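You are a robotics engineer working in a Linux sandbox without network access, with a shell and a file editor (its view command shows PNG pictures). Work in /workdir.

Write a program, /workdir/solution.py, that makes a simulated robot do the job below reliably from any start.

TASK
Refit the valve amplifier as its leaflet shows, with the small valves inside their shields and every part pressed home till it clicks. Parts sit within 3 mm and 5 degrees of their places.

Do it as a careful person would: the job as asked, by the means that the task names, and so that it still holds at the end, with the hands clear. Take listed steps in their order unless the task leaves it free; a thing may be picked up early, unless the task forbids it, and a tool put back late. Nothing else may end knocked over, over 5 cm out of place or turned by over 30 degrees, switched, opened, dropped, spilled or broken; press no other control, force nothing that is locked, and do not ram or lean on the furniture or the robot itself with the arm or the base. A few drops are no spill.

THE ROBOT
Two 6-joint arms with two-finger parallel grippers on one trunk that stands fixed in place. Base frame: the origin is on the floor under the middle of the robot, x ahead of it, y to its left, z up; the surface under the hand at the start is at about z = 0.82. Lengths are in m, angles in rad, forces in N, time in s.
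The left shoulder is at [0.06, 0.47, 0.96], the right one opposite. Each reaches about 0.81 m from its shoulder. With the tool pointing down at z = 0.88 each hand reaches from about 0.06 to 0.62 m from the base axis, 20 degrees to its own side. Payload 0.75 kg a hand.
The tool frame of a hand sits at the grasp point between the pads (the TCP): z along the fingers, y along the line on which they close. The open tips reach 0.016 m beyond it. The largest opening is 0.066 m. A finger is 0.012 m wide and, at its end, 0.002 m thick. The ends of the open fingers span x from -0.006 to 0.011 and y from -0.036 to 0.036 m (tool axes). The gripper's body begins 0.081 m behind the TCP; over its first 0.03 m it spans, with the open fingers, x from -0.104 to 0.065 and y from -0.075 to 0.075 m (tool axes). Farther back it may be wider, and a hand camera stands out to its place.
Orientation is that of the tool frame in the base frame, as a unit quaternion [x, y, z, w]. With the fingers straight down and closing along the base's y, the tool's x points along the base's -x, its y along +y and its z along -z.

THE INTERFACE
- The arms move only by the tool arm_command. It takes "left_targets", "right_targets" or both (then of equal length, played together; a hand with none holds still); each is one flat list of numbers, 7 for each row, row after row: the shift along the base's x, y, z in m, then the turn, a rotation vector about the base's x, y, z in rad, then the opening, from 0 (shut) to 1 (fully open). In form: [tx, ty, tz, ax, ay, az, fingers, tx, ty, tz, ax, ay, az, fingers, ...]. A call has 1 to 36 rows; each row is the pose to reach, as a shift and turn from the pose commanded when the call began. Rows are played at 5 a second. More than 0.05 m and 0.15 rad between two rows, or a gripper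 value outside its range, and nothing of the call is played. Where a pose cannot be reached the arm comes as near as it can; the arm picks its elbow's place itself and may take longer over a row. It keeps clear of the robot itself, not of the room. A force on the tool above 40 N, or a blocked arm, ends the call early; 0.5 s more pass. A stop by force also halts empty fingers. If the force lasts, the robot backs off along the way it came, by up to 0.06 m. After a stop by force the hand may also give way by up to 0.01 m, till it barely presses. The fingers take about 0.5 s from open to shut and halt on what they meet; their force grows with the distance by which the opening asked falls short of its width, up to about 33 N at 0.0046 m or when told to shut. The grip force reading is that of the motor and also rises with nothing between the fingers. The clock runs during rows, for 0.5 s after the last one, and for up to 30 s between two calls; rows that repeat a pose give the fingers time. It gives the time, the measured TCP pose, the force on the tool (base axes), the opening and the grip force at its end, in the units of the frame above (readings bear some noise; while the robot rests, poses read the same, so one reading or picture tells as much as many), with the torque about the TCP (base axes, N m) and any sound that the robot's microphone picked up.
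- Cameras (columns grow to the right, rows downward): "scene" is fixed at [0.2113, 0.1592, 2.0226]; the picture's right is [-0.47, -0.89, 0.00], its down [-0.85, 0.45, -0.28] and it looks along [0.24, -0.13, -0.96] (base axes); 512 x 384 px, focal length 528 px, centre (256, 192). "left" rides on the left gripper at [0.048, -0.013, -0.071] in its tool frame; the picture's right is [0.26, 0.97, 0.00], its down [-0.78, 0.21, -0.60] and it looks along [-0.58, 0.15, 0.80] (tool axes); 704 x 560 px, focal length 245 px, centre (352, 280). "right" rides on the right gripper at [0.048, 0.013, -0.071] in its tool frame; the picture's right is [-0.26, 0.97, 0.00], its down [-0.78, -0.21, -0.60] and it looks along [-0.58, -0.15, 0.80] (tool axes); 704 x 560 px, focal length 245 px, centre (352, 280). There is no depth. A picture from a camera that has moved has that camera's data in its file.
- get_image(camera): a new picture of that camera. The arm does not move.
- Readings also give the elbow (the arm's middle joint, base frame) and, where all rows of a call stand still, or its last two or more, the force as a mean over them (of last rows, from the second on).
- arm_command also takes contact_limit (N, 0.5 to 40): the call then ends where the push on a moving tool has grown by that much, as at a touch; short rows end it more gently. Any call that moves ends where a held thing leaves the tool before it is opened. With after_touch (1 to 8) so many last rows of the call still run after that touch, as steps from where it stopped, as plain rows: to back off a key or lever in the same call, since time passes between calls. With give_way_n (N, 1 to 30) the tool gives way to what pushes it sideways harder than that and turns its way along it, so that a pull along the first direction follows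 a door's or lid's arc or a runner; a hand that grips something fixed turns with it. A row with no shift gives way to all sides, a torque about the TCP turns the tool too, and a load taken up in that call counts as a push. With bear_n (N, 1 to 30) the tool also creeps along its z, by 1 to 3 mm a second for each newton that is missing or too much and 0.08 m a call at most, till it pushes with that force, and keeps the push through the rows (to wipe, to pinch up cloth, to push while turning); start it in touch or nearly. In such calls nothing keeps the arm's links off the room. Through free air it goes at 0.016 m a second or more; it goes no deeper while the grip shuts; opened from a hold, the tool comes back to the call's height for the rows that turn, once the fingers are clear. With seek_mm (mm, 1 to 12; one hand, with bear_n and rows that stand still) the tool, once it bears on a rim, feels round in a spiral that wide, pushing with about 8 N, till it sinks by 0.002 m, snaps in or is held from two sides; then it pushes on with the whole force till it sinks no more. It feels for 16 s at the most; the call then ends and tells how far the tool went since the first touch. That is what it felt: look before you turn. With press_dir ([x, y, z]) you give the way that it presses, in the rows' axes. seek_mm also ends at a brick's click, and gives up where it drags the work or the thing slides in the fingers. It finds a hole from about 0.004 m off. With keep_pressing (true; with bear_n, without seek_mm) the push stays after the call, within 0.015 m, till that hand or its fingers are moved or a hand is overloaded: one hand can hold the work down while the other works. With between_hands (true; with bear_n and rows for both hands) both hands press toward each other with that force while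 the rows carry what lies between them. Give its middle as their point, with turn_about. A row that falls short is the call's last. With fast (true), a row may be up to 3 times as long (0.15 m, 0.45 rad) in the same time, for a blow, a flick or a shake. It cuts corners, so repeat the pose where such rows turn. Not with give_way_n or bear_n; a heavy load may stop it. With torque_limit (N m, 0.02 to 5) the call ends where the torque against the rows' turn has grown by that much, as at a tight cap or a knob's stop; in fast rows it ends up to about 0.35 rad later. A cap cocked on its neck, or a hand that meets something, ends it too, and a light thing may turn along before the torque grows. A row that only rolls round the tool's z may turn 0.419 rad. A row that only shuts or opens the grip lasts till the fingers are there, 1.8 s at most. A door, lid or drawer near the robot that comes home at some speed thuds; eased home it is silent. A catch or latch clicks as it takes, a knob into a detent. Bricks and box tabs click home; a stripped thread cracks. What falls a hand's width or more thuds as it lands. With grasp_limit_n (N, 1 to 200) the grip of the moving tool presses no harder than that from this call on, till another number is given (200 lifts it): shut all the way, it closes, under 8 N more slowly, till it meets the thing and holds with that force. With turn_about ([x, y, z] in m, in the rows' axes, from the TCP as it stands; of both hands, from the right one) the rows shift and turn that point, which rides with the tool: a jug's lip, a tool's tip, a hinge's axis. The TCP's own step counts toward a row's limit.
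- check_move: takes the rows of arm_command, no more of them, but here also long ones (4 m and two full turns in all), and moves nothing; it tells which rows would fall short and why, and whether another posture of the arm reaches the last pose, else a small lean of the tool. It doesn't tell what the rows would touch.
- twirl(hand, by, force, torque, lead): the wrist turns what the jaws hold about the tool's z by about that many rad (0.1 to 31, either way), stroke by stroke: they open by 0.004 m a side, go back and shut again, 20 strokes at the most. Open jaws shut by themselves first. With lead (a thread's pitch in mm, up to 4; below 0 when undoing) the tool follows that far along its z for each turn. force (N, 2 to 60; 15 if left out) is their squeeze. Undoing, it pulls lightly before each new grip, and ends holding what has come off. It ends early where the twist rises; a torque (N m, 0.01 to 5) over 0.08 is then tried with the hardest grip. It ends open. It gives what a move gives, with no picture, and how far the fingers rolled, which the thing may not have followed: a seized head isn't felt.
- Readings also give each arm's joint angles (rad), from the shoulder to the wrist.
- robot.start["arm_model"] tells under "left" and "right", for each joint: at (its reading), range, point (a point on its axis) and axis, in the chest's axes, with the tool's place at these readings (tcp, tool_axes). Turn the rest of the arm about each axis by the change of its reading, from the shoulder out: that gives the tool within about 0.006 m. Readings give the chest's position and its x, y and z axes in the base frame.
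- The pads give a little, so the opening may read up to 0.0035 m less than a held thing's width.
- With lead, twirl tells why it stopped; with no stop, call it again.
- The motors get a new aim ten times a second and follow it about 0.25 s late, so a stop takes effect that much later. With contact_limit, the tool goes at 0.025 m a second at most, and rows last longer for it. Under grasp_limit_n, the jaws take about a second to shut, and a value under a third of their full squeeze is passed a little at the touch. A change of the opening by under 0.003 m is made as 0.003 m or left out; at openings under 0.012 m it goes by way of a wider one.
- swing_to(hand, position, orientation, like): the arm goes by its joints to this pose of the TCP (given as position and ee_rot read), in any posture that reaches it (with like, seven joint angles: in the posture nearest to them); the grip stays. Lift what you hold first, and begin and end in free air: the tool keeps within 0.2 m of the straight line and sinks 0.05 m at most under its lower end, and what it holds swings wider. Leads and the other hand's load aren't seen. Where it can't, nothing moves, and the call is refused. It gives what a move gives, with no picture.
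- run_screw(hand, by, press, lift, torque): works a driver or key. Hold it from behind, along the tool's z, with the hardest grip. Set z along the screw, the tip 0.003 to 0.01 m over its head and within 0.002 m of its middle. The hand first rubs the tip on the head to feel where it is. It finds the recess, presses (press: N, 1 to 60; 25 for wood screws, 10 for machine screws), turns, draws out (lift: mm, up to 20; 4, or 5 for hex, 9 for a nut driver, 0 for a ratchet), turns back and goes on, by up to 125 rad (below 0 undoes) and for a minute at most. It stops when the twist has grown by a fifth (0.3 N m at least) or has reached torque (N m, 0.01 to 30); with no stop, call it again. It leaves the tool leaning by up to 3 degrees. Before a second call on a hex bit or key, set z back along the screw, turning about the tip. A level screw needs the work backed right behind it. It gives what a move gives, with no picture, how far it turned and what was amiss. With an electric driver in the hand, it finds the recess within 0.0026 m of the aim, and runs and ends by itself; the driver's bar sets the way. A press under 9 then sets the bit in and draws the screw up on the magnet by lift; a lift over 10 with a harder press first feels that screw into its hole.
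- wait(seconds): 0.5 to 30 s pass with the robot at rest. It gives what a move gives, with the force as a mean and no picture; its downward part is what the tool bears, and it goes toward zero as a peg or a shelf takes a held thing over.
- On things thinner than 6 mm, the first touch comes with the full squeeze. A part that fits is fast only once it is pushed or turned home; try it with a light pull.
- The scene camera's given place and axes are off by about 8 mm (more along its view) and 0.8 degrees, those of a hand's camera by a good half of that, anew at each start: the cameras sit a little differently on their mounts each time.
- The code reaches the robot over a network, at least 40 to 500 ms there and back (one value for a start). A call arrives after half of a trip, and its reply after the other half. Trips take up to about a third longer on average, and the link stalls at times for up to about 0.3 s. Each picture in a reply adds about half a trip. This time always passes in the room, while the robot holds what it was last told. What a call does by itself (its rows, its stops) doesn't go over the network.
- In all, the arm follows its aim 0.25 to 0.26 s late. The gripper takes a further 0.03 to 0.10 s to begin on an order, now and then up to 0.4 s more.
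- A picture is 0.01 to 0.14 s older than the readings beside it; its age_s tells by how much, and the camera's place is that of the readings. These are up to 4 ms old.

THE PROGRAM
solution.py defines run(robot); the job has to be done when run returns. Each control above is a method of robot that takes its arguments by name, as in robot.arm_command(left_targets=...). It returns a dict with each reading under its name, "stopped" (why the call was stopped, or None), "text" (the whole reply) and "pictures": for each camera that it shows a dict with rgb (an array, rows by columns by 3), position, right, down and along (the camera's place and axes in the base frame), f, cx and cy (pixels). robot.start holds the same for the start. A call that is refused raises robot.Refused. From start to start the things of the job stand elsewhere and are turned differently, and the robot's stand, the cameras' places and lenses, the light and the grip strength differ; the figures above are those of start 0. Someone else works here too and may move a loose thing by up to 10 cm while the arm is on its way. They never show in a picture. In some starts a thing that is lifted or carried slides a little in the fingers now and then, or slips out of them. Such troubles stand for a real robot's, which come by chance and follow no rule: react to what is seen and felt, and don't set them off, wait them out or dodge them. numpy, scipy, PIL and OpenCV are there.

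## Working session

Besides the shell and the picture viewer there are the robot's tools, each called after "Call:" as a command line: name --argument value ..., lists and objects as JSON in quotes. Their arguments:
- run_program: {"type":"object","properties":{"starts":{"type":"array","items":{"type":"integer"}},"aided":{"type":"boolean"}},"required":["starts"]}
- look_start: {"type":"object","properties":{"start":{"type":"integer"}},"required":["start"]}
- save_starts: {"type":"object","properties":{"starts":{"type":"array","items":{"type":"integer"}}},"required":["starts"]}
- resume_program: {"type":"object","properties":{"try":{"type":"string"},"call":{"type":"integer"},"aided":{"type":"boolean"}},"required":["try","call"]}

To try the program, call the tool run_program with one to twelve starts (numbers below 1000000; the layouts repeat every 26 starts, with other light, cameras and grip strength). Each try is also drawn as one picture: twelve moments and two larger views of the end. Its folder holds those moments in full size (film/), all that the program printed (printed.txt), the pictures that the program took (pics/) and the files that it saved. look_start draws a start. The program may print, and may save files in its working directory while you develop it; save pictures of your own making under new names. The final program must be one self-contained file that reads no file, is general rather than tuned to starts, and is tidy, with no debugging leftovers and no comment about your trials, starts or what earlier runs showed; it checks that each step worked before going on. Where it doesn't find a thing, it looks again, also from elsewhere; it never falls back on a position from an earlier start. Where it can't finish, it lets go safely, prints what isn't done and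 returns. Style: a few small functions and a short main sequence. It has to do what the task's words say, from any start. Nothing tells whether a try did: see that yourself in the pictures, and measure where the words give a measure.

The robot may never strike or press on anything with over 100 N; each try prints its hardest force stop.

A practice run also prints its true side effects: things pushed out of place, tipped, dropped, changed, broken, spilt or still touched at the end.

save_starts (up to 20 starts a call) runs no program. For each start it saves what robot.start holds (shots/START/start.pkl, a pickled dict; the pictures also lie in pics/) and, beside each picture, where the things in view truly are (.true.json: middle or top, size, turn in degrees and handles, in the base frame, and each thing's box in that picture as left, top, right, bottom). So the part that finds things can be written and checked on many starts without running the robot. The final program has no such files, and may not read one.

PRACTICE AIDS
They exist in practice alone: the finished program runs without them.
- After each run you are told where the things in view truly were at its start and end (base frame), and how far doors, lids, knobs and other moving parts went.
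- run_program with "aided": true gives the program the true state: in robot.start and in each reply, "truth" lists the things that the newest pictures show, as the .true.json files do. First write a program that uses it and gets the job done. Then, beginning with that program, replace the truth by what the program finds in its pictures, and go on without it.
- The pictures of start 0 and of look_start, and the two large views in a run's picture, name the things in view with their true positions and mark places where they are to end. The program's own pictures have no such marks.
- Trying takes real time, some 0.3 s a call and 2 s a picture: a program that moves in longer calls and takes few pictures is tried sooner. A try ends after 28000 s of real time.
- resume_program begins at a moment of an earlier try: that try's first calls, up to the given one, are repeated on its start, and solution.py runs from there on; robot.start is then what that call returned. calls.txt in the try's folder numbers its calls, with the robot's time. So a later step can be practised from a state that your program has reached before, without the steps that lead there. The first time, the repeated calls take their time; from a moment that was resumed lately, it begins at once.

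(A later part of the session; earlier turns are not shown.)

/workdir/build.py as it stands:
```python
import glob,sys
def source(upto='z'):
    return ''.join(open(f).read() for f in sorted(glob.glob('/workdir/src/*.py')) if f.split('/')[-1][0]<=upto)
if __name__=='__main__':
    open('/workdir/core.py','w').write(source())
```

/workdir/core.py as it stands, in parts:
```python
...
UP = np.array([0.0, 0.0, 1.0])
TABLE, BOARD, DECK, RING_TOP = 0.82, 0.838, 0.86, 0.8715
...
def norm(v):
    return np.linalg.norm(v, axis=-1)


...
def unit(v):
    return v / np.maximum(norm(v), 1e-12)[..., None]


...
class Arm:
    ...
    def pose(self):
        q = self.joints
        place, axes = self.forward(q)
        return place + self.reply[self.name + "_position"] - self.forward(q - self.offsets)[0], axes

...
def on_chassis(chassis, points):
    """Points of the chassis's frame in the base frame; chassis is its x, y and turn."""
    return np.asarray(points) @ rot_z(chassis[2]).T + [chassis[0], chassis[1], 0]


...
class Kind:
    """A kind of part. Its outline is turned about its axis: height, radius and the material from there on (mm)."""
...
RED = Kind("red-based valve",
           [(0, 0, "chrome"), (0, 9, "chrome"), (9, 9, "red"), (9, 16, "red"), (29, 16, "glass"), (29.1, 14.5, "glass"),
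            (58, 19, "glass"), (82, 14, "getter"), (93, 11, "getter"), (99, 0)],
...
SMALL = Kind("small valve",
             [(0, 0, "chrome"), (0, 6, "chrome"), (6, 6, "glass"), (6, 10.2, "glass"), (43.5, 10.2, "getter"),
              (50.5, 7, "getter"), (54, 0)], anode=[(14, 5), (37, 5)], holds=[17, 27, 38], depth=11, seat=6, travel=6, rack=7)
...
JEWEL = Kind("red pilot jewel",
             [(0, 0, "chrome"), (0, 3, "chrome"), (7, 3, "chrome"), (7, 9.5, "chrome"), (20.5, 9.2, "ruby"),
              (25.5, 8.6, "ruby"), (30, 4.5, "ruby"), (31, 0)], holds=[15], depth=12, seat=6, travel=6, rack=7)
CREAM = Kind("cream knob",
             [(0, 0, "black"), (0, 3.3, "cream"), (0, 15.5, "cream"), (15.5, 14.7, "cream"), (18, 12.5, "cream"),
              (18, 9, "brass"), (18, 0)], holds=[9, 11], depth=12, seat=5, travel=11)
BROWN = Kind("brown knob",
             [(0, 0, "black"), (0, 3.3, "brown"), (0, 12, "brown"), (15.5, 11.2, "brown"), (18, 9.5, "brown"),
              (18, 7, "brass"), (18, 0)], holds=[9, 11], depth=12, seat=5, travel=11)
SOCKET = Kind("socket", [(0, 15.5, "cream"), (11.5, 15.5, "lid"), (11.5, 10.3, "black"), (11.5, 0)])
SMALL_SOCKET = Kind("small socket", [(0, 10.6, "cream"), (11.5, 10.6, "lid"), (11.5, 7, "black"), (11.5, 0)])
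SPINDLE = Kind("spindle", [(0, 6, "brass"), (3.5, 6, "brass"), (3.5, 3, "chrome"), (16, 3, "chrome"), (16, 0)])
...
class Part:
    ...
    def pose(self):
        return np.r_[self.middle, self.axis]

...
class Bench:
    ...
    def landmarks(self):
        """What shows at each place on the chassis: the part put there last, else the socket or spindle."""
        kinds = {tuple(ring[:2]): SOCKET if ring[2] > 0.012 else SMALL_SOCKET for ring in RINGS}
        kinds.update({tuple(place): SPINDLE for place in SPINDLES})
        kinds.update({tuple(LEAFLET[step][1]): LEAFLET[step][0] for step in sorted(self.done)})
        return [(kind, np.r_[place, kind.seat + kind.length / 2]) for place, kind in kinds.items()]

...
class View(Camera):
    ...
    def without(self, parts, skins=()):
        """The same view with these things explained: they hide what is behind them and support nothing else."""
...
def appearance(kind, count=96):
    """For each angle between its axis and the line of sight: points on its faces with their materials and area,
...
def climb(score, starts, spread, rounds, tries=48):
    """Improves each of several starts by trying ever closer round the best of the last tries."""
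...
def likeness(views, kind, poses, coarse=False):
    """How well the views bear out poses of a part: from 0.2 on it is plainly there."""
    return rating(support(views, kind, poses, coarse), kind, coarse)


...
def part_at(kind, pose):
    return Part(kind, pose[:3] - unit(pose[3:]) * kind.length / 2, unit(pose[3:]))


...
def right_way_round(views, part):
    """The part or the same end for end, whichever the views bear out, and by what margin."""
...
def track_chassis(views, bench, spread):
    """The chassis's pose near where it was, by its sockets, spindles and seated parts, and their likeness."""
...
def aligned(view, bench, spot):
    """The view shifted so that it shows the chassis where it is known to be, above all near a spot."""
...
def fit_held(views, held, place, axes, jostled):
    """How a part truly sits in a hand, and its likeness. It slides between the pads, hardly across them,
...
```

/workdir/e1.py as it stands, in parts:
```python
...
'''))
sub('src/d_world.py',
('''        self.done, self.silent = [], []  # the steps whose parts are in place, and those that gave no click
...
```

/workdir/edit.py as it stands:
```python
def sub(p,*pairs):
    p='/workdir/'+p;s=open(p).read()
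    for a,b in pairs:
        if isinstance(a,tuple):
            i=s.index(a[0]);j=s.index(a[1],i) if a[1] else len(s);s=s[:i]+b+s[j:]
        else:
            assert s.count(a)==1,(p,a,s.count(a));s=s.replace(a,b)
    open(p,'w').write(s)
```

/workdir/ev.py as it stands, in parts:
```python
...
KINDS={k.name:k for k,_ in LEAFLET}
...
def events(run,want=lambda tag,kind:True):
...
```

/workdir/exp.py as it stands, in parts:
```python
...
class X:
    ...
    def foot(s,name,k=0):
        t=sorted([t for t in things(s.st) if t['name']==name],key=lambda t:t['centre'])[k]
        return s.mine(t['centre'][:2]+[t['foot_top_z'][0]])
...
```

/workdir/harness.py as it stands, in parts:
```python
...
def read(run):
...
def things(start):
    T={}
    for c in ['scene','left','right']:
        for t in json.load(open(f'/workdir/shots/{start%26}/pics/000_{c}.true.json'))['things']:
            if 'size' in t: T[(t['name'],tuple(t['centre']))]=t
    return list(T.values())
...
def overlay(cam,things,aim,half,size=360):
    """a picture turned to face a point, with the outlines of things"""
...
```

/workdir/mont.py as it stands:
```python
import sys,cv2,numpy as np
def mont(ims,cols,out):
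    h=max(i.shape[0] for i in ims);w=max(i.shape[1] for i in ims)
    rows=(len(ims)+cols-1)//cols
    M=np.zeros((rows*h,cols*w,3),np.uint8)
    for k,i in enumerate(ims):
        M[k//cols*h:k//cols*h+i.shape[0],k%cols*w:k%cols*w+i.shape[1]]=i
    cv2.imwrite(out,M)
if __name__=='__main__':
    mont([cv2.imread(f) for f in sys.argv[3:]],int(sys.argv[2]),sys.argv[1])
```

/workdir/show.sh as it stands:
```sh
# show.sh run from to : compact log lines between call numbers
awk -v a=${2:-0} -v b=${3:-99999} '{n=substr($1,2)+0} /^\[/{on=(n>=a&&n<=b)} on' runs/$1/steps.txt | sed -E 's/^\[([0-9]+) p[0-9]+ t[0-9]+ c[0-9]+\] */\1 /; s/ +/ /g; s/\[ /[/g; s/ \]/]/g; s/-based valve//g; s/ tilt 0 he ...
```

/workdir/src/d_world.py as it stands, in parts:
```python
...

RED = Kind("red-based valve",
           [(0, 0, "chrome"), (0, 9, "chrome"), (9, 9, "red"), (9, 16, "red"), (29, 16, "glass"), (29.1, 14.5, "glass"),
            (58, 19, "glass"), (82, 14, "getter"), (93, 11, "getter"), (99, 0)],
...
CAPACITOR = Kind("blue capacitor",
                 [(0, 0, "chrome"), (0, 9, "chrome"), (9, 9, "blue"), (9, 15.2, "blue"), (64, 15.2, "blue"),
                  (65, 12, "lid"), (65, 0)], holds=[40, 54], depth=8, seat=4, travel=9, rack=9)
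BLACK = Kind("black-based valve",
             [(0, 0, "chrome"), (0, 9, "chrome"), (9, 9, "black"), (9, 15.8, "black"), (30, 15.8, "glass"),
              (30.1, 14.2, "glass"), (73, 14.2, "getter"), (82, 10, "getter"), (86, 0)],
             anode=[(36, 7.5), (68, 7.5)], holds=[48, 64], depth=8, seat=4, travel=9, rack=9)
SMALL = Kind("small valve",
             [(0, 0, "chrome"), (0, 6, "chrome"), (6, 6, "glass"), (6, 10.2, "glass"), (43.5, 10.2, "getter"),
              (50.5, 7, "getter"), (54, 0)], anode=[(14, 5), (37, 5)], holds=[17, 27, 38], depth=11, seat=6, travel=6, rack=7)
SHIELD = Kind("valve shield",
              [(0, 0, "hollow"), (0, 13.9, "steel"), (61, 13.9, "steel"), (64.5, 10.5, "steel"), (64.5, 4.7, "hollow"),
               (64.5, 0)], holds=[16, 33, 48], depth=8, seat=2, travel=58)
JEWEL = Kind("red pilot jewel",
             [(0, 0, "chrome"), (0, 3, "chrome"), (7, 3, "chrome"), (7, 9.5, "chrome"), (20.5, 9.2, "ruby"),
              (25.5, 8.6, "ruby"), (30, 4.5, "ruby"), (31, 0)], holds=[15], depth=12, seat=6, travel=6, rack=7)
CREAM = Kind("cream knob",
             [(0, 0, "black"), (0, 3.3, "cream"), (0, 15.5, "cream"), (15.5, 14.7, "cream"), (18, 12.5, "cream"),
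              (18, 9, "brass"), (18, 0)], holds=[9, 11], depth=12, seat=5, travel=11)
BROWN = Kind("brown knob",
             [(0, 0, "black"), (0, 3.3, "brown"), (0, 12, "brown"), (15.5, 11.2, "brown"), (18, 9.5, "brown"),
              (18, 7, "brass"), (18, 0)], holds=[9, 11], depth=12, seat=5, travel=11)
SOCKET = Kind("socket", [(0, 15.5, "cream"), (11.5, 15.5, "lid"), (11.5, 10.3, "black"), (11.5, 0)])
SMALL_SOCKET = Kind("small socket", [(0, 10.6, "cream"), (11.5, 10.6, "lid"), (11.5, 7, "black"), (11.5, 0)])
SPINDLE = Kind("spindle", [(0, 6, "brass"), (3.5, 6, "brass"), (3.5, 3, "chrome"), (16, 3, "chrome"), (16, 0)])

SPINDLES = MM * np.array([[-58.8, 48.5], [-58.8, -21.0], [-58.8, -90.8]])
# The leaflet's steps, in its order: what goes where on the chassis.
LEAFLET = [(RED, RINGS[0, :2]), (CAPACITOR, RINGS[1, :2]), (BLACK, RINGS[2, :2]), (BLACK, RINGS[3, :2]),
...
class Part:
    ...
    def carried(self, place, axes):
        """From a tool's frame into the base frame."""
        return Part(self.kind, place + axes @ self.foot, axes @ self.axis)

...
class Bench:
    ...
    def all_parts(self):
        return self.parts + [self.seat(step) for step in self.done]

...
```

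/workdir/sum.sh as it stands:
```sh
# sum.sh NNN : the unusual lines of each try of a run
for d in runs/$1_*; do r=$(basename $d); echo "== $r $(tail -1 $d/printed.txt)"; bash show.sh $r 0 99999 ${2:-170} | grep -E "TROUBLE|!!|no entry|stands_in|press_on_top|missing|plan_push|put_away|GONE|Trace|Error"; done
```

```bash
cd /workdir && cat solution.py && ls runs | tail -7 && ls runs/022_start44/pics | wc -l && bash sum.sh 022; for d in runs/022_*; do echo -n "$(grep -c 'heard: snap' $d/steps.txt) "; done
```

```text
import sys; sys.path.insert(0,'/workdir')
from dev import run
021_start29
022_start36
022_start38
022_start41
022_start43
022_start44
022_start45
402
== 022_start36 calls 633 pics 146 cpu 164 real 2864 MB 397
174 no entry [0. 0. 0.]
319 plan_push 1.8 ('left', array([-27.52, -5.15, 0.]))
== 022_start38 calls 570 pics 129 cpu 132 real 2347 MB 401
468 no entry [0. 0. 0.]
== 022_start41 calls 649 pics 159 cpu 171 real 2881 MB 397
76 missing [('cream knob [-127.7 -86.9 15.5] tilt 90 head 11', np.float64(0.15))]
316 plan_push 2.7 ('left', array([0.2, -98. , 0.]))
== 022_start43 calls 568 pics 127 cpu 130 real 2494 MB 402
225 no entry [0. 0. 0.]
== 022_start44 calls 736 pics 198 cpu 201 real 3393 MB 430
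299 plan_push 2.1 ('left', array([-27.9 , 2.39, 0.]))
388 TROUBLE fit_part the shield has moved
440 missing [('shield [67.6 -573.8 13.9] tilt 90 head -89', np.float64(0.11))]
585 plan_push 3.9 ('right', array([-70.19, -20.04, 0.]))
== 022_start45 calls 642 pics 141 cpu 152 real 2838 MB 402
500 no entry [0. 0. 0.]
514 no entry [0. 0. 0.]
528 no entry [-1.91 -1.1 0.]
572 no entry [0. 0. 0.]
12 12 12 12 12 12 
```

```bash
cd /workdir && bash show.sh 022_start44 70 77 700; bash show.sh 022_start44 370 480 400; bash show.sh 022_start45 475 545; ls runs/022_start44/ov_3[7-9]* runs/022_start45/ov_4[89]* runs/022_start45/ov_5[0-3]*
```

```text
76 boards {'left': array([-11.7, 275.4, 2.]), 'right': array([25.4, -279.8, -1.])}
76 cap [17.7 276.3 41.5]; shield [67.5 -204.1 31.9] tilt 90 head 94; shield [-26.4 -300.9 31.9] tilt 90 head -26; red [16.3 348.1 58.5]; small valve [-61.3 390.9 10.2] tilt 90 head -5; black [-37.4 202.8 52.]; brown knob [65.6 -355.5 27.]; brown knob [-4.5 -350.5 27.]; black [19.7 204.9 52.]; cream knob [-3.5 -207.5 27.]; small valve [-40.2 274.7 38.]; jewel [21.1 -396.8 9.5] tilt 90 head -164
76 STEP 1 red
370 set down
385 look shield [-190.3 9.2 13.9] tilt 90 head 91 0.23 7 way 0.02 -0.02 -0.01 err [73.3 -61.1 -0.1] tt 90
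385 plan 5.1 left hf [-39.1 0. 32.] ang 60.0 to shield [-8.7 108. 74.3]
388 TROUBLE fit_part the shield has moved
406 inspect 1:0.17/0.13 2:0.42/0.03 3:0.2/0.08 4:0.19/0.09 5:0.15/0.06 6:0.13/0.04 ch [0.9 -0.4 0.] 0.22 
406 take_stock
440 missing [('shield [67.6 -573.8 13.9] tilt 90 head -89', np.float64(0.11))]
464 boards {'left': array([-13. , 275.6, 2.]), 'right': array([24.8, -279.6, -1.])}
464 shield [67.4 -203.5 31.9] tilt 90 head 93; brown knob [-5. -351.3 27.]; cream knob [-3.4 -206.9 27.]; brown knob [65.6 -356.1 27.]; jewel [21.4 -396.9 9.5] tilt 90 head -165; shield [-264.2 71.4 13.9] tilt 90 head -143
464 STEP 7 shield
475 look shield [-264.6 71.2 13.9] tilt 90 head -144 0.35 5 way 0.09 0.35 err [-0.9 0.9 -0.1] tt 90
475 plan 4.9 left hf [39.3 0. 38.9] ang -50.0 to shield [-8.7 108. 74.3]
484 picked w 30.1 hf [11.3 -0. 18.6] ang -50.0 settle 6x [0.7 0.4 -0.] 0.6d last [-0.7 -0.4 0.]
490 held [0.3 -1.3 -0.9] [-0.7 -0.2 0.3] [0.4 -0.5 -1.] turn 0.7 s 0.20 tilt 0.9 err [-0.6 1.3 0.2] tt 1 ch [0.3 1.2 0.] 0.14 
499 bear 10 sunk [0. 0.7 0.7 2.] [0.8, 0.9, 9.9] settle 4x [-0.1 -0.2 0.5] 0.4d
500 no entry [0. 0. 0.]
507 held [0.2 -1.1 -1.] [0.1 0.1 -0.1] [-0.3 0.4 0.5] turn 1.4 s 0.20 tilt 1.7 err [0.3 0.7 0.2] tt 0 ch [0. 0.7 0.2] 0.15 
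513 bear 10 sunk [0.2 0.7 0.6 1.6] [-1.2, -1.2, 10.4] settle 1x [0.2 -0.5 -0.5] 0.4d
514 no entry [0. 0. 0.]
521 held [0.5 -0.8 0.3] [0.1 1.1 -0.6] [-0. -0.3 0.3] turn 1.2 s 0.23 tilt 1.5 err [0.6 1.2 0.6] tt 2 ch [-0.4 -0.6 -0.2] 0.13 
527 bear 10 sunk [-0.8 -0.7 -0.6 -0.4] [-3.6, -4.2, 14.0] settle 1x [0.2 -0.5 -0.3] 0.2d
528 no entry [-1.91 -1.1 0.]
535 held [0.5 -0.8 0.4] [-0.2 0.1 -0.] [0.1 0.2 -0.1] turn 0.1 s 0.26 tilt 0.3 err [0.1 1.4 0.5] tt 3 ch [0.3 0.4 0.1] 0.17 
540 bear 10 sunk [0.3 5.2 8.7 9.6] [-1.0, 0.3, 13.0] settle 0x [-0.3 -0.2 -0.9] 0.5d
542 bear 31 sunk [9.6 10.1 10.8] [-0.4, 0.8, 21.7] heard: snap 
545 STEP 11 brown knob
runs/022_start44/ov_385_look.jpg
runs/022_start45/ov_490_held.jpg
runs/022_start45/ov_507_held.jpg
runs/022_start45/ov_521_held.jpg
runs/022_start45/ov_535_held.jpg
```

```bash
cd /workdir && bash show.sh 022_start44 345 371 200; python - <<'E'
from harness import *
L=read('022_start44');last=None
for e in L:
    if 364<e['n']<410:
        for t in (e.get('r',{}).get('truth') or []):
            if t['name']=='valve shield' and t['centre'][0]<.5:
                s=(t['centre'],t['tilt'],t['yaw'])
                if s!=last: print(e['n'],e['kind'][:3],s,end='; ')
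                last=s
E
python mont.py v/m1.jpg 1 runs/022_start44/ov_385_look.jpg; python mont.py v/m2.jpg 2 runs/022_start45/ov_490_held.jpg runs/022_start45/ov_507_held.jpg;  python mont.py v/m1.jpg 1 v/m1.jpg v/m2.jpg; cat t.py; python t.py 022_start45 490 515 right cream | cut -c1-170
```

```text
349 look shield [-26.5 -300.9 31.9] tilt 90 head -25 0.38 7 way 0.18 0.13 0.21 err [-1. 1. -0.1] tt 89
349 plan 8.5 right hf [18.5 0. 8.] ang -90.0 to shield [-190. 9.8 13.9] tilt 90 head 90
359 picked w 26.5 hf [18.1 0. 8.6] ang -90.0 settle 4x [-0.6 -0.4 0.7] 0.8d last [-0.1 -0.1 0.]
366 held [0. 0.7 -0.2] turn 0.3 s 0.34 tilt 90.0 err [-0.3 0.9 -2.6] tt 88 
370 set down
365 get ([0.391, 0.002, 0.848], 88, -5.0); 367 arm ([0.391, 0.003, 0.841], 88, -5.0); 368 arm ([0.391, 0.003, 0.835], 88, -5.0); 369 arm ([0.391, 0.002, 0.834], 90, 1.0); 375 arm ([0.316, 0.063, 0.834], 90, 126.0); 379 arm ([0.316, 0.064, 0.834], 90, 126.0); from harness import *
import core,sys
run=sys.argv[1];a,b=int(sys.argv[2]),int(sys.argv[3]);h=sys.argv[4]
L=read(run)
for e in L:
    if a<=e['n']<=b and 'r' in e:
        r=e['r'];k=e['args']
        if e['kind']=='get_image':
            T=[(t['name'][:12],np.round(np.array(t['centre'])*1000,1),t.get('tilt')) for t in r.get('truth',[]) if len(sys.argv)>5 and sys.argv[5] in t['name'] and 'centre' in t]
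            print(e['n'],'img',k['camera'],e.get('file','')[-14:],T);continue
        who=k.get('hand') or ('left' if 'left_targets' in k else 'right')
        heard=[l[:60] for l in r['text'].splitlines() if l.startswith('heard')]
        print(e['n'],e['kind'][:5],who,len(k.get(who+'_targets',[]))//7,np.round(np.array(r[who+'_position'])*1000,1),np.delete(r[who+'_joint angles'],2),np.array(r[who+'_force']),round(r[who+'_grip_width']*1000,1),heard,(r['stopped'] or '')[:70])
490 arm_c left 17 [ 303.1  513.5 1101.4] [-0.18 -0.45  1.87  0.    1.59 -0.17] [4.  1.6 2.7] 27.8 [] 
491 arm_c right 4 [516.5  84.5 903. ] [ 0.93  0.92  0.88 -0.38  0.5   0.52] [1.  1.4 1.9] 30.1 [] 
492 arm_c right 2 [516.9  84.4 900.2] [ 0.93  0.92  0.87 -0.37  0.51  0.52] [-6.  -8.5  1.1] 30.1 [] 
493 arm_c right 2 [515.7  86.2 901. ] [ 0.94  0.92  0.87 -0.38  0.51  0.53] [-2.8 -4.5  0.3] 30.1 [] 
494 arm_c right 2 [515.3  86.  900.6] [ 0.94  0.92  0.87 -0.38  0.51  0.53] [-5.1 -8.4  1.2] 30.1 [] 
495 arm_c right 2 [515.9  86.4 903.6] [ 0.94  0.92  0.86 -0.38  0.52  0.53] [-5.4 -9.   1.1] 30.1 [] 
496 arm_c right 5 [515.6  86.2 900.1] [ 0.94  0.92  0.88 -0.39  0.5   0.54] [2.5 3.4 1.9] 30.1 [] 
497 arm_c right 1 [516.2  86.1 899.4] [ 0.94  0.92  0.88 -0.4   0.49  0.54] [-2.  -3.3  4.4] 30.1 [] 
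498 arm_c right 2 [516.2  86.1 899.4] [ 0.93  0.92  0.88 -0.38  0.5   0.53] [-4.9 -5.9  6.1] 30.1 [] 
499 arm_c right 3 [517.3  86.8 898.1] [ 0.93  0.93  0.87 -0.39  0.5   0.54] [0.8 0.9 9.9] 30.1 [] 
500 arm_c right 4 [517.6  86.3 897.2] [ 0.93  0.93  0.87 -0.39  0.5   0.53] [ 1.8  1.2 -3.2] 30.1 [] 
501 arm_c right 4 [517.7  86.2 897.7] [ 0.93  0.93  0.87 -0.39  0.5   0.53] [13.5 16.1 -5.9] 30.1 [] 
502 arm_c right 5 [516.2  85.3 908.9] [ 0.93  0.91  0.86 -0.37  0.53  0.52] [ 0.   0.1 -3. ] 30.1 [] 
503 arm_c right 2 [516.2  85.3 908.9] [ 0.93  0.91  0.86 -0.37  0.53  0.52] [-0.1  0.6 -4.6] 30.1 [] 
504 img right /559_right.png [('cream knob', array([521.,  91., 894.]), 0)]
505 arm_c left 23 [557.1 133.8 993.2] [ 0.4   0.79  0.71  0.62  1.45 -1.24] [-11.7   5.3  -1.9] 27.8 [] 
506 img left s/561_left.png [('cream knob', array([521.,  92., 894.]), 0)]
507 arm_c left 23 [ 305.9  511.4 1102.2] [-0.17 -0.43  1.86  0.01  1.59 -0.16] [ 4.  -0.1  2.4] 27.8 [] 
508 arm_c right 5 [515.6  85.1 899.6] [ 0.94  0.91  0.91 -0.43  0.46  0.58] [ 8.2 10.4 -2. ] 30.1 [] 
509 arm_c right 2 [516.1  85.1 901.9] [ 0.94  0.91  0.92 -0.45  0.45  0.59] [ 7.2 10.2 -3. ] 30.1 [] 
510 arm_c right 7 [515.4  85.3 899.2] [ 0.94  0.91  0.92 -0.44  0.45  0.58] [-4.1 -7.9  1.7] 30.1 [] 
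511 arm_c right 2 [515.9  85.3 898.7] [ 0.94  0.91  0.92 -0.44  0.45  0.58] [-0.1 -1.3  5.1] 30.1 [] 
512 arm_c right 2 [516.   85.5 898.8] [ 0.93  0.91  0.92 -0.43  0.45  0.58] [-1.8 -2.7  8. ] 30.1 [] 
513 arm_c right 3 [516.6  85.8 897.8] [ 0.94  0.92  0.91 -0.45  0.45  0.59] [-1.2 -1.2 10.4] 30.1 [] 
514 arm_c right 4 [517.6  85.8 898.8] [ 0.93  0.92  0.91 -0.45  0.45  0.59] [0.9 2.  1.3] 30.1 [] 
515 arm_c right 5 [516.4  84.9 902.3] [ 0.93  0.91  0.91 -0.43  0.47  0.57] [ 3.2  4.9 -3.4] 30.1 [] 
```

View /workdir/v/m1.jpg

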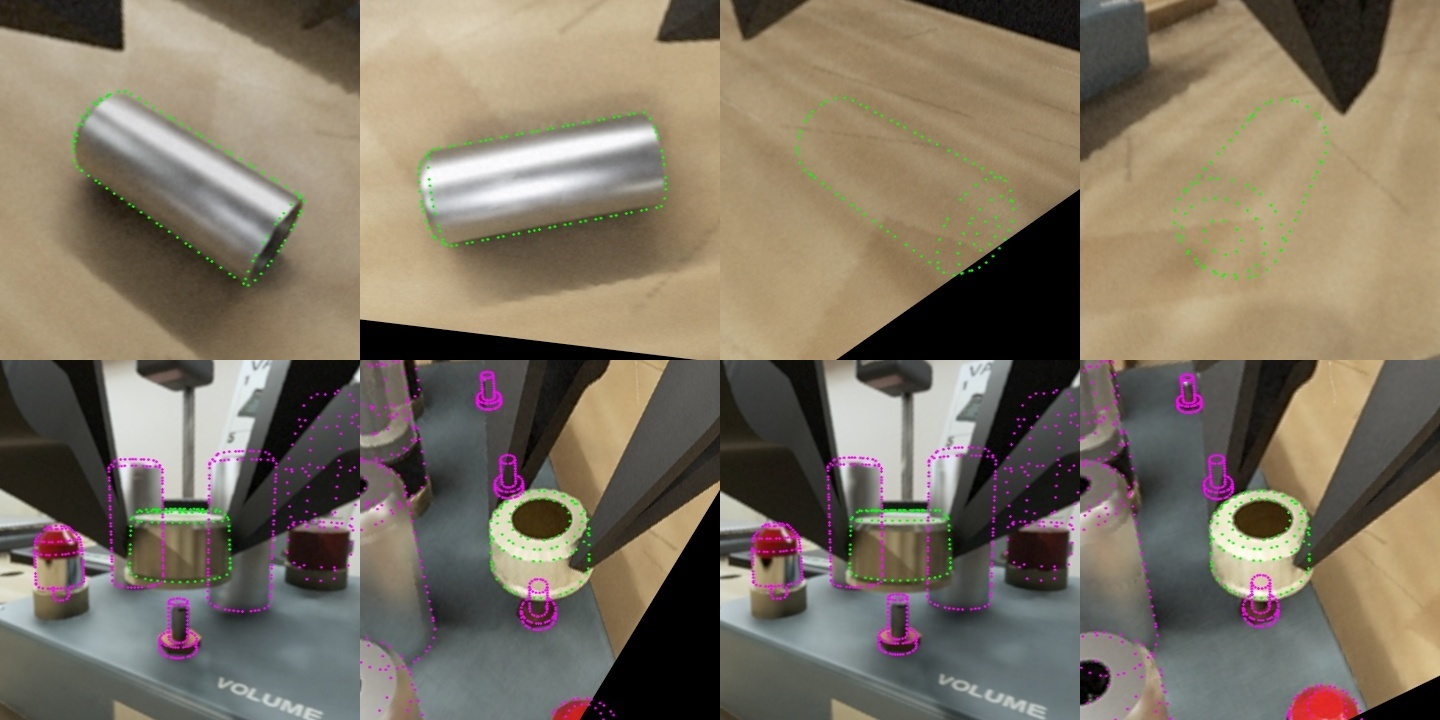

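```bash
cd /workdir && cat > lint.py <<'E'
import ast,re,sys,collections
s=open(sys.argv[1]).read();t=ast.parse(s);words=collections.Counter(re.findall(r'\w+',s))
print('once:',[n for n in {x.name for x in ast.walk(t) if isinstance(x,(ast.FunctionDef,ast.ClassDef,ast.alias))}|{x.id for x in ast.walk(t) if isinstance(x,ast.Name) and x.id.isupper()} if words[n]<2])
for f in ast.walk(t):
    if isinstance(f,ast.FunctionDef):
        st={x.id for x in ast.walk(f) if isinstance(x,ast.Name) and isinstance(x.ctx,ast.Store)}|{a.arg for a in f.args.args}
        ld={x.id for x in ast.walk(f) if isinstance(x,ast.Name) and isinstance(x.ctx,ast.Load)}
        if st-ld-{'_','self'}: print(f.name,st-ld-{'_','self'})
for i,l in enumerate(s.split('\n')):
    if len(l)>120: print(l)
E
python lint.py core.py; python - <<'E'
from ev import *
print({t['name']:t['size'] for t in things(0) if 'knob' in t['name']})
ims=[]
for run in('022_start41','022_start45'):
  for e in events(run,lambda tag,k:tag=='look' and k in(CREAM,BROWN)):
    p=e['part'];v=min(e['views'],key=lambda v:abs(unit(v.place-p.middle)@p.axis));ims.append(overlay(v,[p],p.middle,.026,300))
from mont import mont
mont(ims[:8],4,'v/m1.jpg')
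E
```

```text
once: ['numpy']
              (50.5, 7, "getter"), (54, 0)], anode=[(14, 5), (37, 5)], holds=[17, 27, 38], depth=11, seat=6, travel=6, rack=7)
BOARD_HOLES = {"left": MM * np.array(combinations([-29, 29], [-72, 0, 72], [0])).T, "right": MM * np.array([[27, -76, 0]])}
        return spread * (seen * np.minimum(0.16 / norm(rays), 1) ** 2 * dot(unit(rays), facing).clip(0))[..., None, None]
# Brightness, warmth and redness beside the wood's: their means, their spreads, and the share that looks like background.
        background = np.mean([likelihood(colours, wood) for wood in WOOD], 0) + 0.5 * shaded * likelihood(colours, SHADE)
                    view.depth = np.minimum(view.depth, cv2.fillConvexPoly(view.depth.copy(), outline, depths[third].mean()))
        return pixels, rows, columns, (self.mask[rows, columns] > 0) & (v[..., 2] < self.depth[rows >> 2, columns >> 2] + 0.003)
        ray = rows[:, None, :3] + unit(eye - rows[:, None, :3]) * MM * np.array([1.5, 3, 5, 8, 12, 17, 24, 33, 45, 60])[:, None]
        table.append((np.vstack([face[:, :3], line[:, :3], line[:, :3] + MM * line[:, 3:6]]), reflected, face[:, 7], area, length))
    return cv2.GaussianBlur(brightness, (0, 0), 0.8), cv2.GaussianBlur(warmth - 0.22 * brightness - 2 * redness, (0, 0), 1.5)
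        part, score = max(guesses.values(), key=lambda g: (g[1] > least) + g[1] * (g[0].kind.length * g[0].kind.radius) ** 0.3)
        middles = part.middle + np.array(combinations(steps, steps, [0])).T @ frame_along(unit(view.place - part.middle)).T
    views = [view.without([part for part in bare.all_parts() if norm((part.foot - seat.foot)[:2]) > 0.01]) for view in views]
        return pads + turns @ (held.middle - pads) + slips[:, :3], dot(turns, (held.axis + slips[:, 4:] * [0, 1, 0])[:, None])
        unlikely = 0.012 * np.log1p(norm(slips[:, [0, 2]] / 0.002) ** 2) + 0.01 * norm(slips[:, [1, 4]] / [0.0015, 0.02]) ** 2
                + np.interp(wrist, [0.2, 0.55, 1.7, 2.1], [1.2, 0, 0, 1]) + 0.15 * (abs(twist) + abs(roll)) + 1 + axes[:, 2, 2])
        spots = np.array(combinations(bench.room[0] - np.array([0.19, 0.22, 0.26]), y + np.array([0, 0.04, -0.04]), [0])).T
    head, lean, roll, rise = combinations(np.arange(-1.2, 1.3, 0.4), np.arange(0, 1.1, 0.15), SPINS[::3], [-0.4, 0.1, 0.5])
        bench.boards[arm.name] = find_board(views, bench, BOARD_HOLES[arm.name], bench.room[:2] + [-0.03, -0.3 * arm.side])
        found, score = search(views, part.kind, bench.relief(without=[part]), places_round(part.middle, radius), [part.pose])
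OFFSETS = 2.2 * MM * np.array([(0, 0, 0), (0, 0, 0), (-1, 0, 0), (1, 0, 0), (0, 1, 0), (0, -1, 0), (-2, 0, 0), (2, 0, 0)])
        if arm.held.carried(*arm.pose).axis @ target.axis > 0.99 and norm(arm.forward(q)[0] - arm.forward(holds.q[0])[0]) < 0.008:
{'cream knob': [0.031, 0.031, 0.018], 'brown knob': [0.024, 0.024, 0.018], 'knob board': [0.205, 0.11, 0.018]}
```

View /workdir/v/m1.jpg

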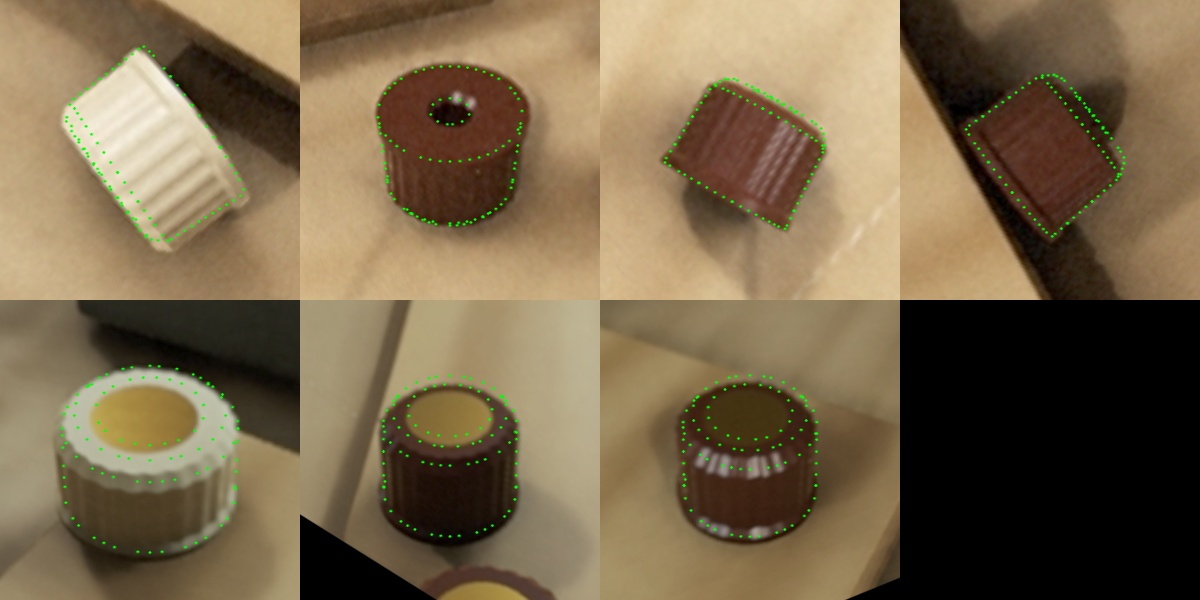

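```bash
cd /workdir && cat > tknob.py <<'E'
from ev import *
import sys
K=KINDS[sys.argv[1]+' knob'];m=sys.argv[1]
E=[]
for run in sorted(os.listdir('runs')):
    if run[:3] in('020','022'):
        for e in events(run,lambda tag,k:k is K):
            for v in e['views']: v.rgb=None
            E.append((e['tag'],e['part'],e['views'][:3]))
def kind(p):
    sk,sh,r0,r1,hb,rt,rb,H=p
    return Kind('x',[(0,0,'black'),(0,3.3,m),(0,sk,m)]+[(sh,r0,m)]*int(sh>0)+[(hb,r1,m),(H,rt,m),(H,rb,'brass'),(H,0)])
def score(k):
    out={'look':[],'held':[]}
    for tag,p,V in E:
        for v in V:
            f=functools.partial(likeness,[v],k);out[tag].append(f(climb(f,p.pose[None],[.0007]*3+[0]*3,3,36))[0])
    appearance.cache_clear();return np.array([np.mean(x) for x in out.values()])
print(len(E),'old',score(K).round(3).tolist())
p=np.array([16.7,3,15.5,14.7,15,12.5,9,18] if m=='cream' else [13,3,12,11.4,15,9,7,18.]);best=score(kind(p));print(best.round(3).tolist())
for step in(.6,.3):
    for i in range(len(p)-1):
        for s in(1,-1):
            ok=False
            while 1:
                q=p.copy();q[i]+=s*step*(2 if i==1 else 1);c=score(kind(q))
                if c.sum()<=best.sum(): break
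                p,best,ok=q,c,True
            if ok: break
    print(p,best.round(3).tolist())
E
(python tknob.py cream > v/k1.txt 2>&1 & python tknob.py brown > v/k2.txt 2>&1; wait); cat v/k1.txt v/k2.txt
```

```text
31 old [0.281, 0.163]
[0.281, 0.153]
[16.7  3.  16.1 15.3 15.6 13.7  9.  18. ] [0.362, 0.169]
[16.4  3.6 15.8 15.6 15.9 13.4  9.  18. ] [0.385, 0.177]
53 old [0.377, 0.214]
[0.378, 0.195]
[12.4  3.  12.  12.  15.6  9.6  7.  18. ] [0.404, 0.209]
[12.7  3.  11.7 11.7 15.6  9.6  7.3 18. ] [0.43, 0.215]
```

```bash
cd /workdir && python - <<'E'
s=open('tknob.py').read();s=s[:s.index("p=np.array([16.7")]+"""
for p in ([[16.4,0,0,15.5,15.9,13.4,9,18],[16.2,0,0,15.5,15.9,13.4,9,18],[16.4,0,0,15.3,15.9,13.2,9.2,18]] if m=='cream' else [[12.7,0,0,11.6,15.6,9.6,7.3,18],[12.5,0,0,11.6,15.6,9.6,7.3,18],[12.3,0,0,11.7,15.6,9.6,7.3,18]]): print(p,score(kind(p)).round(3).tolist())
"""
open('tknob2.py','w').write(s)
E
(python tknob2.py cream > v/k1.txt 2>&1 & python tknob2.py brown > v/k2.txt 2>&1; wait); cat v/k1.txt v/k2.txt
```

```text
31 old [0.281, 0.163]
[16.4, 0, 0, 15.5, 15.9, 13.4, 9, 18] [0.406, 0.19]
[16.2, 0, 0, 15.5, 15.9, 13.4, 9, 18] [0.405, 0.19]
[16.4, 0, 0, 15.3, 15.9, 13.2, 9.2, 18] [0.368, 0.176]
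53 old [0.377, 0.214]
[12.7, 0, 0, 11.6, 15.6, 9.6, 7.3, 18] [0.445, 0.219]
[12.5, 0, 0, 11.6, 15.6, 9.6, 7.3, 18] [0.44, 0.22]
[12.3, 0, 0, 11.7, 15.6, 9.6, 7.3, 18] [0.435, 0.218]
```

```bash
cd /workdir && cat > tshape.py <<'E'
from ev import *
import sys
c,g,t='chrome','glass','getter'
F={'red-based valve':([9,16,29,15,58,19,82,14,93,11,7,35,78],lambda p:Kind('x',[(0,0,c),(0,p[0],c),(9,p[0],'red'),(9,p[1],'red'),(p[2],p[1],g),(p[2]+.1,p[3],g),(p[4],p[5],g),(p[6],p[7],t),(p[8],p[9],t),(99,0)],anode=[(p[11],p[10]),(p[12],p[10])])),
'blue capacitor':([9,9,15.2,64,12],lambda p:Kind('x',[(0,0,c),(0,p[0],c),(p[1],p[0],'blue'),(p[1],p[2],'blue'),(min(p[3],64.9),p[2],'blue'),(65,p[4],'lid'),(65,0)])),
'black-based valve':([9,15.8,30,14.2,73,82,10,7.5,36,68],lambda p:Kind('x',[(0,0,c),(0,p[0],c),(9,p[0],'black'),(9,p[1],'black'),(p[2],p[1],g),(p[2]+.1,p[3],g),(p[4],p[3],t),(p[5],p[6],t),(86,0)],anode=[(p[8],p[7]),(p[9],p[7])])),
'small valve':([6,6,10.2,43.5,50.5,7,5,14,37],lambda p:Kind('x',[(0,0,c),(0,p[0],c),(p[1],p[0],g),(p[1],p[2],g),(p[3],p[2],t),(p[4],p[5],t),(54,0)],anode=[(p[7],p[6]),(p[8],p[6])])),
'valve shield':([13.9,13.9,61,10.5,4.7,64.5],lambda p:Kind('x',[(0,0,'hollow'),(0,p[0],'steel'),(p[2],p[1],'steel'),(p[5],p[3],'steel'),(p[5],p[4],'hollow'),(p[5],0)])),
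'red pilot jewel':([3,7,9.5,20.5,9.2,25.5,8.6,4.5],lambda p:Kind('x',[(0,0,c),(0,p[0],c),(p[1],p[0],c),(p[1],p[2],c),(p[3],p[4],'ruby'),(p[5],p[6],'ruby'),(30,p[7],'ruby'),(31,0)])),
'socket':([15.5,11.5,10.3],lambda p:Kind('x',[(0,p[0],'cream'),(p[1],p[0],'lid'),(p[1],p[2],'black'),(p[1],0)])),
'small socket':([10.6,11.5,7],lambda p:Kind('x',[(0,p[0],'cream'),(p[1],p[0],'lid'),(p[1],p[2],'black'),(p[1],0)])),
'spindle':([6,3.5,3,16],lambda p:Kind('x',[(0,p[0],'brass'),(p[1],p[0],'brass'),(p[1],p[2],c),(p[3],p[2],c),(p[3],0)]))}
for name in sys.argv[1:]:
    K={**KINDS,'socket':SOCKET,'small socket':SMALL_SOCKET,'spindle':SPINDLE}[name];p,kind=F[name];p=np.array(p,float);E=[]
    via={'socket':RED,'small socket':SMALL,'spindle':JEWEL}.get(name)
    for run in sorted(os.listdir('runs')):
        if run[:3] in('020','022'):
            for e in events(run,lambda tag,k:(tag=='held' and k is via) if via else k is K):
                for v in e['views']: v.rgb=None
                if via:
                    b=e['bench'];V=[v.without([e['part']]) for v in e['views']]
                    if len(E)<60: E+=[(['look','held'][i%2],part_at(K,np.r_[on_chassis(b.chassis,m),UP]),V) for i,(k,m) in enumerate(b.landmarks()) if k is K]
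                else: E.append((e['tag'],e['part'],e['views'][:3]))
    def score(k):
        out={'look':[],'held':[]}
        for tag,p,V in E:
            for v in V:
                f=functools.partial(likeness,[v],k);out[tag].append(f(climb(f,p.pose[None],[.0007+.0005*bool(via)]*3+[0]*3,3,36))[0])
        appearance.cache_clear();return np.array([np.mean(x) for x in out.values()])
    old=score(K);best=score(kind(p))
    for step in(.6,.3):
        for i in range(len(p)):
            for s in(1,-1):
                ok=False
                while 1:
                    q=p.copy();q[i]+=s*step*(2 if 33<p[i]<60 or p[i]>66 else 1);n=score(kind(q))
                    if n.sum()<=best.sum()+.003: break
                    p,best,ok=q,n,True
                if ok: break
    print(name,len(E),old.round(3).tolist(),p,best.round(3).tolist(),flush=True)
E
(python tshape.py 'red-based valve' 'blue capacitor' 'small valve' socket spindle > v/k1.txt 2>&1 & python tshape.py 'black-based valve' 'valve shield' 'red pilot jewel' 'small socket' > v/k2.txt 2>&1; wait); cat v/k1.txt v/k2.txt
```

```text
red-based valve 31 [0.195, 0.117] [ 9.  15.4 29.  15.  58.  19.  83.2 14.  93.6 11.   7.  35.  78. ] [0.205, 0.128]
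blue capacitor 46 [0.431, 0.252] [ 8.4  9.6 14.9 64.  12. ] [0.461, 0.266]
small valve 52 [0.215, 0.081] [ 6.   6.  10.2 44.1 49.9  7.9  4.7 14.  37. ] [0.244, 0.09]
socket 60 [0.05, 0.051] [16.4 10.6  9.7] [0.084, 0.09]
spindle 60 [0.028, 0.041] [ 6.   3.2  3.  15.4] [0.03, 0.047]
black-based valve 55 [0.239, 0.109] [ 9.6 15.2 28.8 14.2 73.  82.  10.   7.5 36.  68. ] [0.254, 0.128]
valve shield 75 [0.268, 0.148] [13.6 13.3 61.6 11.4  4.4 64.2] [0.33, 0.174]
red pilot jewel 42 [0.246, 0.111] [ 2.4  7.   9.5 19.9  9.2 25.2  8.   3.9] [0.283, 0.128]
small socket 60 [0.084, 0.133] [11.2 10.6  6.7] [0.128, 0.176]
```

```bash
cd /workdir && cp -r src v/src_022 && cat > tacc.py <<'E'
"""scatter of looks and held fits against the truth"""
from ev import *
import collections
R=collections.defaultdict(list)
for run in sorted(os.listdir('runs')):
    if run[:3] not in('020','022'): continue
    for e in events(run):
        t=e['true'];b=e['bench'];p=e['part']
        if not t or norm(t['mid']-p.middle)>.02: continue
        if e['tag']=='held':
            if p.foot[2]<DECK+.01: continue
            V=e['raw'];B=[v.without(b.parts+[p]) for v in V];ch=track_chassis(B,b,0)[1]
            for v,w in zip(V,B): v.place=aligned(w,b,p.foot).place
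            f,s=fit_held([v.without(b.all_parts()) for v in V],e['held'],*e['pose'],False)
            R['held',p.kind.name].append([*(f.carried(*e['pose']).middle-t['mid'])*1000,s,ch])
        else:
            f,m=right_way_round(e['views'],p);s=likeness(e['views'],p.kind,f.pose[None])[0]
            R['look',p.kind.name].append([*(f.middle-t['mid'])*1000,s,min(m,9)*np.sign(f.axis@p.axis)])
for k,r in sorted(R.items()):
    r=np.array(r);print(k[0],k[1][:9],len(r),'mean',r[:,:3].mean(0).round(1),'sd',r[:,:3].std(0).round(1),'s',r[:,3].mean().round(2),r[:,3].min().round(2),'x',r[:,4].min().round(2))
E
python tacc.py > v/k1.txt 2>&1 &
sleep 5; python - <<'E'
from edit import sub
sub('src/d_world.py',(('RED = Kind(','SPINDLES ='),'''RED = Kind("red-based valve",
           [(0, 0, "chrome"), (0, 9, "chrome"), (9, 9, "red"), (9, 15.4, "red"), (29, 15.4, "glass"),
            (29.1, 15, "glass"), (58, 19, "glass"), (83, 14, "getter"), (93.5, 11, "getter"), (99, 0)],
           anode=[(35, 7), (78, 7)], holds=[58], depth=7, seat=4, travel=9, rack=9, rocks=0.08)
CAPACITOR = Kind("blue capacitor",
                 [(0, 0, "chrome"), (0, 8.5, "chrome"), (9.5, 8.5, "blue"), (9.5, 15, "blue"), (64, 15, "blue"),
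                  (65, 12, "lid"), (65, 0)], holds=[40, 54], depth=8, seat=4, travel=9, rack=9)
BLACK = Kind("black-based valve",
             [(0, 0, "chrome"), (0, 9, "chrome"), (9, 9, "black"), (9, 15.3, "black"), (29, 15.3, "glass"),
              (29.1, 14.2, "glass"), (73, 14.2, "getter"), (82, 10, "getter"), (86, 0)],
             anode=[(36, 7.5), (68, 7.5)], holds=[48, 64], depth=8, seat=4, travel=9, rack=9)
SMALL = Kind("small valve",
             [(0, 0, "chrome"), (0, 6, "chrome"), (6, 6, "glass"), (6, 10.2, "glass"), (44, 10.2, "getter"),
              (50, 7.9, "getter"), (54, 0)],
             anode=[(14, 4.7), (37, 4.7)], holds=[17, 27, 38], depth=11, seat=6, travel=6, rack=7)
SHIELD = Kind("valve shield",
              [(0, 0, "hollow"), (0, 13.6, "steel"), (61.6, 13.4, "steel"), (64.2, 11.4, "steel"),
               (64.2, 4.4, "hollow"), (64.2, 0)], holds=[16, 33, 48], depth=8, seat=2, travel=58)
JEWEL = Kind("red pilot jewel",
             [(0, 0, "chrome"), (0, 2.5, "chrome"), (7, 2.5, "chrome"), (7, 9.5, "chrome"), (20, 9.2, "ruby"),
              (25.2, 8, "ruby"), (30, 4, "ruby"), (31, 0)], holds=[15], depth=12, seat=6, travel=6, rack=7)
CREAM = Kind("cream knob",
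             [(0, 0, "black"), (0, 3.3, "cream"), (0, 16.1, "cream"), (15.9, 15.5, "cream"), (18, 13.4, "cream"),
              (18, 9, "brass"), (18, 0)], holds=[9, 11], depth=12, seat=5, travel=11)
BROWN = Kind("brown knob",
             [(0, 0, "black"), (0, 3.3, "brown"), (0, 12.3, "brown"), (15.6, 11.7, "brown"), (18, 9.6, "brown"),
              (18, 7.3, "brass"), (18, 0)], holds=[9, 11], depth=12, seat=5, travel=11)
SOCKET = Kind("socket", [(0.9, 16.4, "cream"), (11.5, 16.4, "lid"), (11.5, 9.7, "black"), (11.5, 0)])
SMALL_SOCKET = Kind("small socket", [(0.9, 11.2, "cream"), (11.5, 11.2, "lid"), (11.5, 6.7, "black"), (11.5, 0)])
SPINDLE = Kind("spindle", [(0.6, 6, "brass"), (3.8, 6, "brass"), (3.8, 3, "chrome"), (16, 3, "chrome"), (16, 0)])

'''))
E
python build.py; python tacc.py > v/k2.txt 2>&1; wait; paste -d'|' v/k1.txt <(cut -d' ' -f3- v/k2.txt | sed 's/.*mean//') | sed -E 's/ +/ /g'
```

```text
held black-bas 25 mean [-0.5 0.7 -1.7] sd [0.7 1. 1.2] s 0.14 0.09 x 0.14| [-0.7 0.8 -1.2] sd [0.8 1. 0.7] s 0.16 0.11 x 0.18
held blue capa 13 mean [-0.7 1.4 -1.2] sd [1. 0.5 0.6] s 0.34 0.23 x 0.14| [-0.9 1.3 -1.8] sd [0.6 0.5 0.6] s 0.36 0.26 x 0.14
held brown kno 27 mean [-1.1 1.4 -0.5] sd [1.1 0.8 1.1] s 0.32 0.23 x 0.12| [-0.9 1.5 -0.5] sd [0.8 0.8 0.7] s 0.33 0.22 x 0.13
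held cream kno 17 mean [-1.2 1. -0.1] sd [1.9 0.7 1.3] s 0.21 0.18 x 0.1| [-0.3 1.3 -0.1] sd [1.2 0.7 0.7] s 0.26 0.19 x 0.13
held red pilot 13 mean [-0.4 0.2 -1.1] sd [0.9 1. 0.6] s 0.17 0.12 x 0.12| [-0.4 0.3 -0.6] sd [0.7 0.7 0.9] s 0.19 0.12 x 0.14
held red-based 15 mean [-2. 0.4 -0.5] sd [0.8 0.5 0.6] s 0.15 0.12 x 0.09| [-2.3 0.4 -0.6] sd [1.1 0.6 0.7] s 0.17 0.09 x 0.13
held small val 24 mean [-1. 0.3 -0.6] sd [0.8 0.4 0.6] s 0.12 0.06 x 0.08| [-1. 0.4 -0.7] sd [0.7 0.6 0.6] s 0.13 0.05 x 0.1
held valve shi 24 mean [-1. 1.1 -1.3] sd [0.9 0.7 1. ] s 0.17 0.11 x 0.12| [-1. 1.1 -1.4] sd [0.9 0.7 0.8] s 0.22 0.13 x 0.15
look black-bas 27 mean [-0.8 0.6 0.1] sd [0.5 0.8 0.3] s 0.33 0.28 x 0.87| [-0.8 0.6 0.1] sd [0.5 0.7 0.3] s 0.34 0.28 x 0.91
look blue capa 22 mean [-0.8 0.8 0. ] sd [0.6 0.7 0.6] s 0.51 0.41 x 0.26| [-0.7 0.7 0. ] sd [0.6 0.6 0.6] s 0.54 0.44 x 0.27
look brown kno 25 mean [-0.6 1. -0. ] sd [0.7 0.6 0. ] s 0.46 0.39 x 0.24| [-0.7 0.9 -0. ] sd [0.7 0.5 0. ] s 0.5 0.42 x 0.34
look cream kno 13 mean [-0.6 1. 0. ] sd [0.5 0.7 0.1] s 0.35 0.26 x 0.31| [-1. 0.7 0. ] sd [0.7 0.6 0.1] s 0.43 0.31 x 0.68
look red pilot 22 mean [-0.8 0.8 0.5] sd [0.8 0.7 0.2] s 0.3 0.22 x 0.85| [-0.9 0.9 0.5] sd [0.9 0.6 0.2] s 0.32 0.23 x 1.06
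look red-based 14 mean [-0.3 0.2 0.5] sd [0.7 0.8 0.2] s 0.28 0.23 x 1.43| [-0.3 0.2 0.6] sd [0.7 0.8 0.2] s 0.27 0.23 x 1.47
look small val 28 mean [-0.7 0.3 0.1] sd [0.8 0.6 0.1] s 0.29 0.21 x 0.02| [-0.7 0.3 0.1] sd [0.8 0.7 0.1] s 0.3 0.22 x 0.03
look valve shi 37 mean [-0.8 1. 0.1] sd [0.6 0.8 0.2] s 0.32 0.22 x 0.01| [-0.8 0.9 0. ] sd [0.6 0.8 0.1] s 0.38 0.27 x -0.03
```

```bash
cd /workdir && cat > tway.py <<'E'
from ev import *
from mont import mont
ims=[]
for run in sorted(os.listdir('runs')):
    if run[:3] not in('020','022'): continue
    for e in events(run,lambda tag,k:tag=='look' and k in(SMALL,SHIELD)):
        p=e['part'];f,m=right_way_round(e['views'],p);m*=np.sign(f.axis@p.axis)
        if m<.25:
            print(run,e['n'],p.kind.name,p.middle,p.axis,len(e['views']),round(m,2),e['true']['tilt'])
            if m<.1 and norm(e['true']['mid']-p.middle)<.01: ims+=[overlay(v,[p],p.middle,.045,215) for v in (e['views']*3)[:7]]
mont(ims,7,'v/m1.jpg')
E
python tway.py
```

```text
020_start28 253 small valve [0.48 0.48 0.83] [-0.38 -0.92  0.  ] 3 0.23 90
020_start28 273 small valve [0.48 0.5  0.83] [-0.09 -1.    0.  ] 7 0.03 90
020_start33 349 valve shield [ 0.38 -0.    0.83] [-0.  1.  0.] 3 -0.03 90
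022_start36 339 small valve [0.51 0.4  0.83] [-0.96  0.27  0.  ] 7 0.22 90
022_start41 418 valve shield [ 0.57 -0.28  0.85] [-0.99  0.16  0.  ] 3 0.22 90
022_start44 299 small valve [0.52 0.38 0.83] [ 1.   -0.09  0.  ] 5 0.23 90
022_start44 349 valve shield [ 0.55 -0.31  0.85] [ 0.91 -0.42  0.  ] 7 0.24 89
022_start44 385 valve shield [ 0.39 -0.    0.83] [-0.01  1.    0.  ] 7 0.01 90
022_start44 475 valve shield [0.32 0.06 0.83] [-0.81 -0.58  0.  ] 5 0.05 90
022_start44 520 valve shield [ 0.65 -0.21  0.85] [-0.05  1.    0.  ] 7 0.17 91
```

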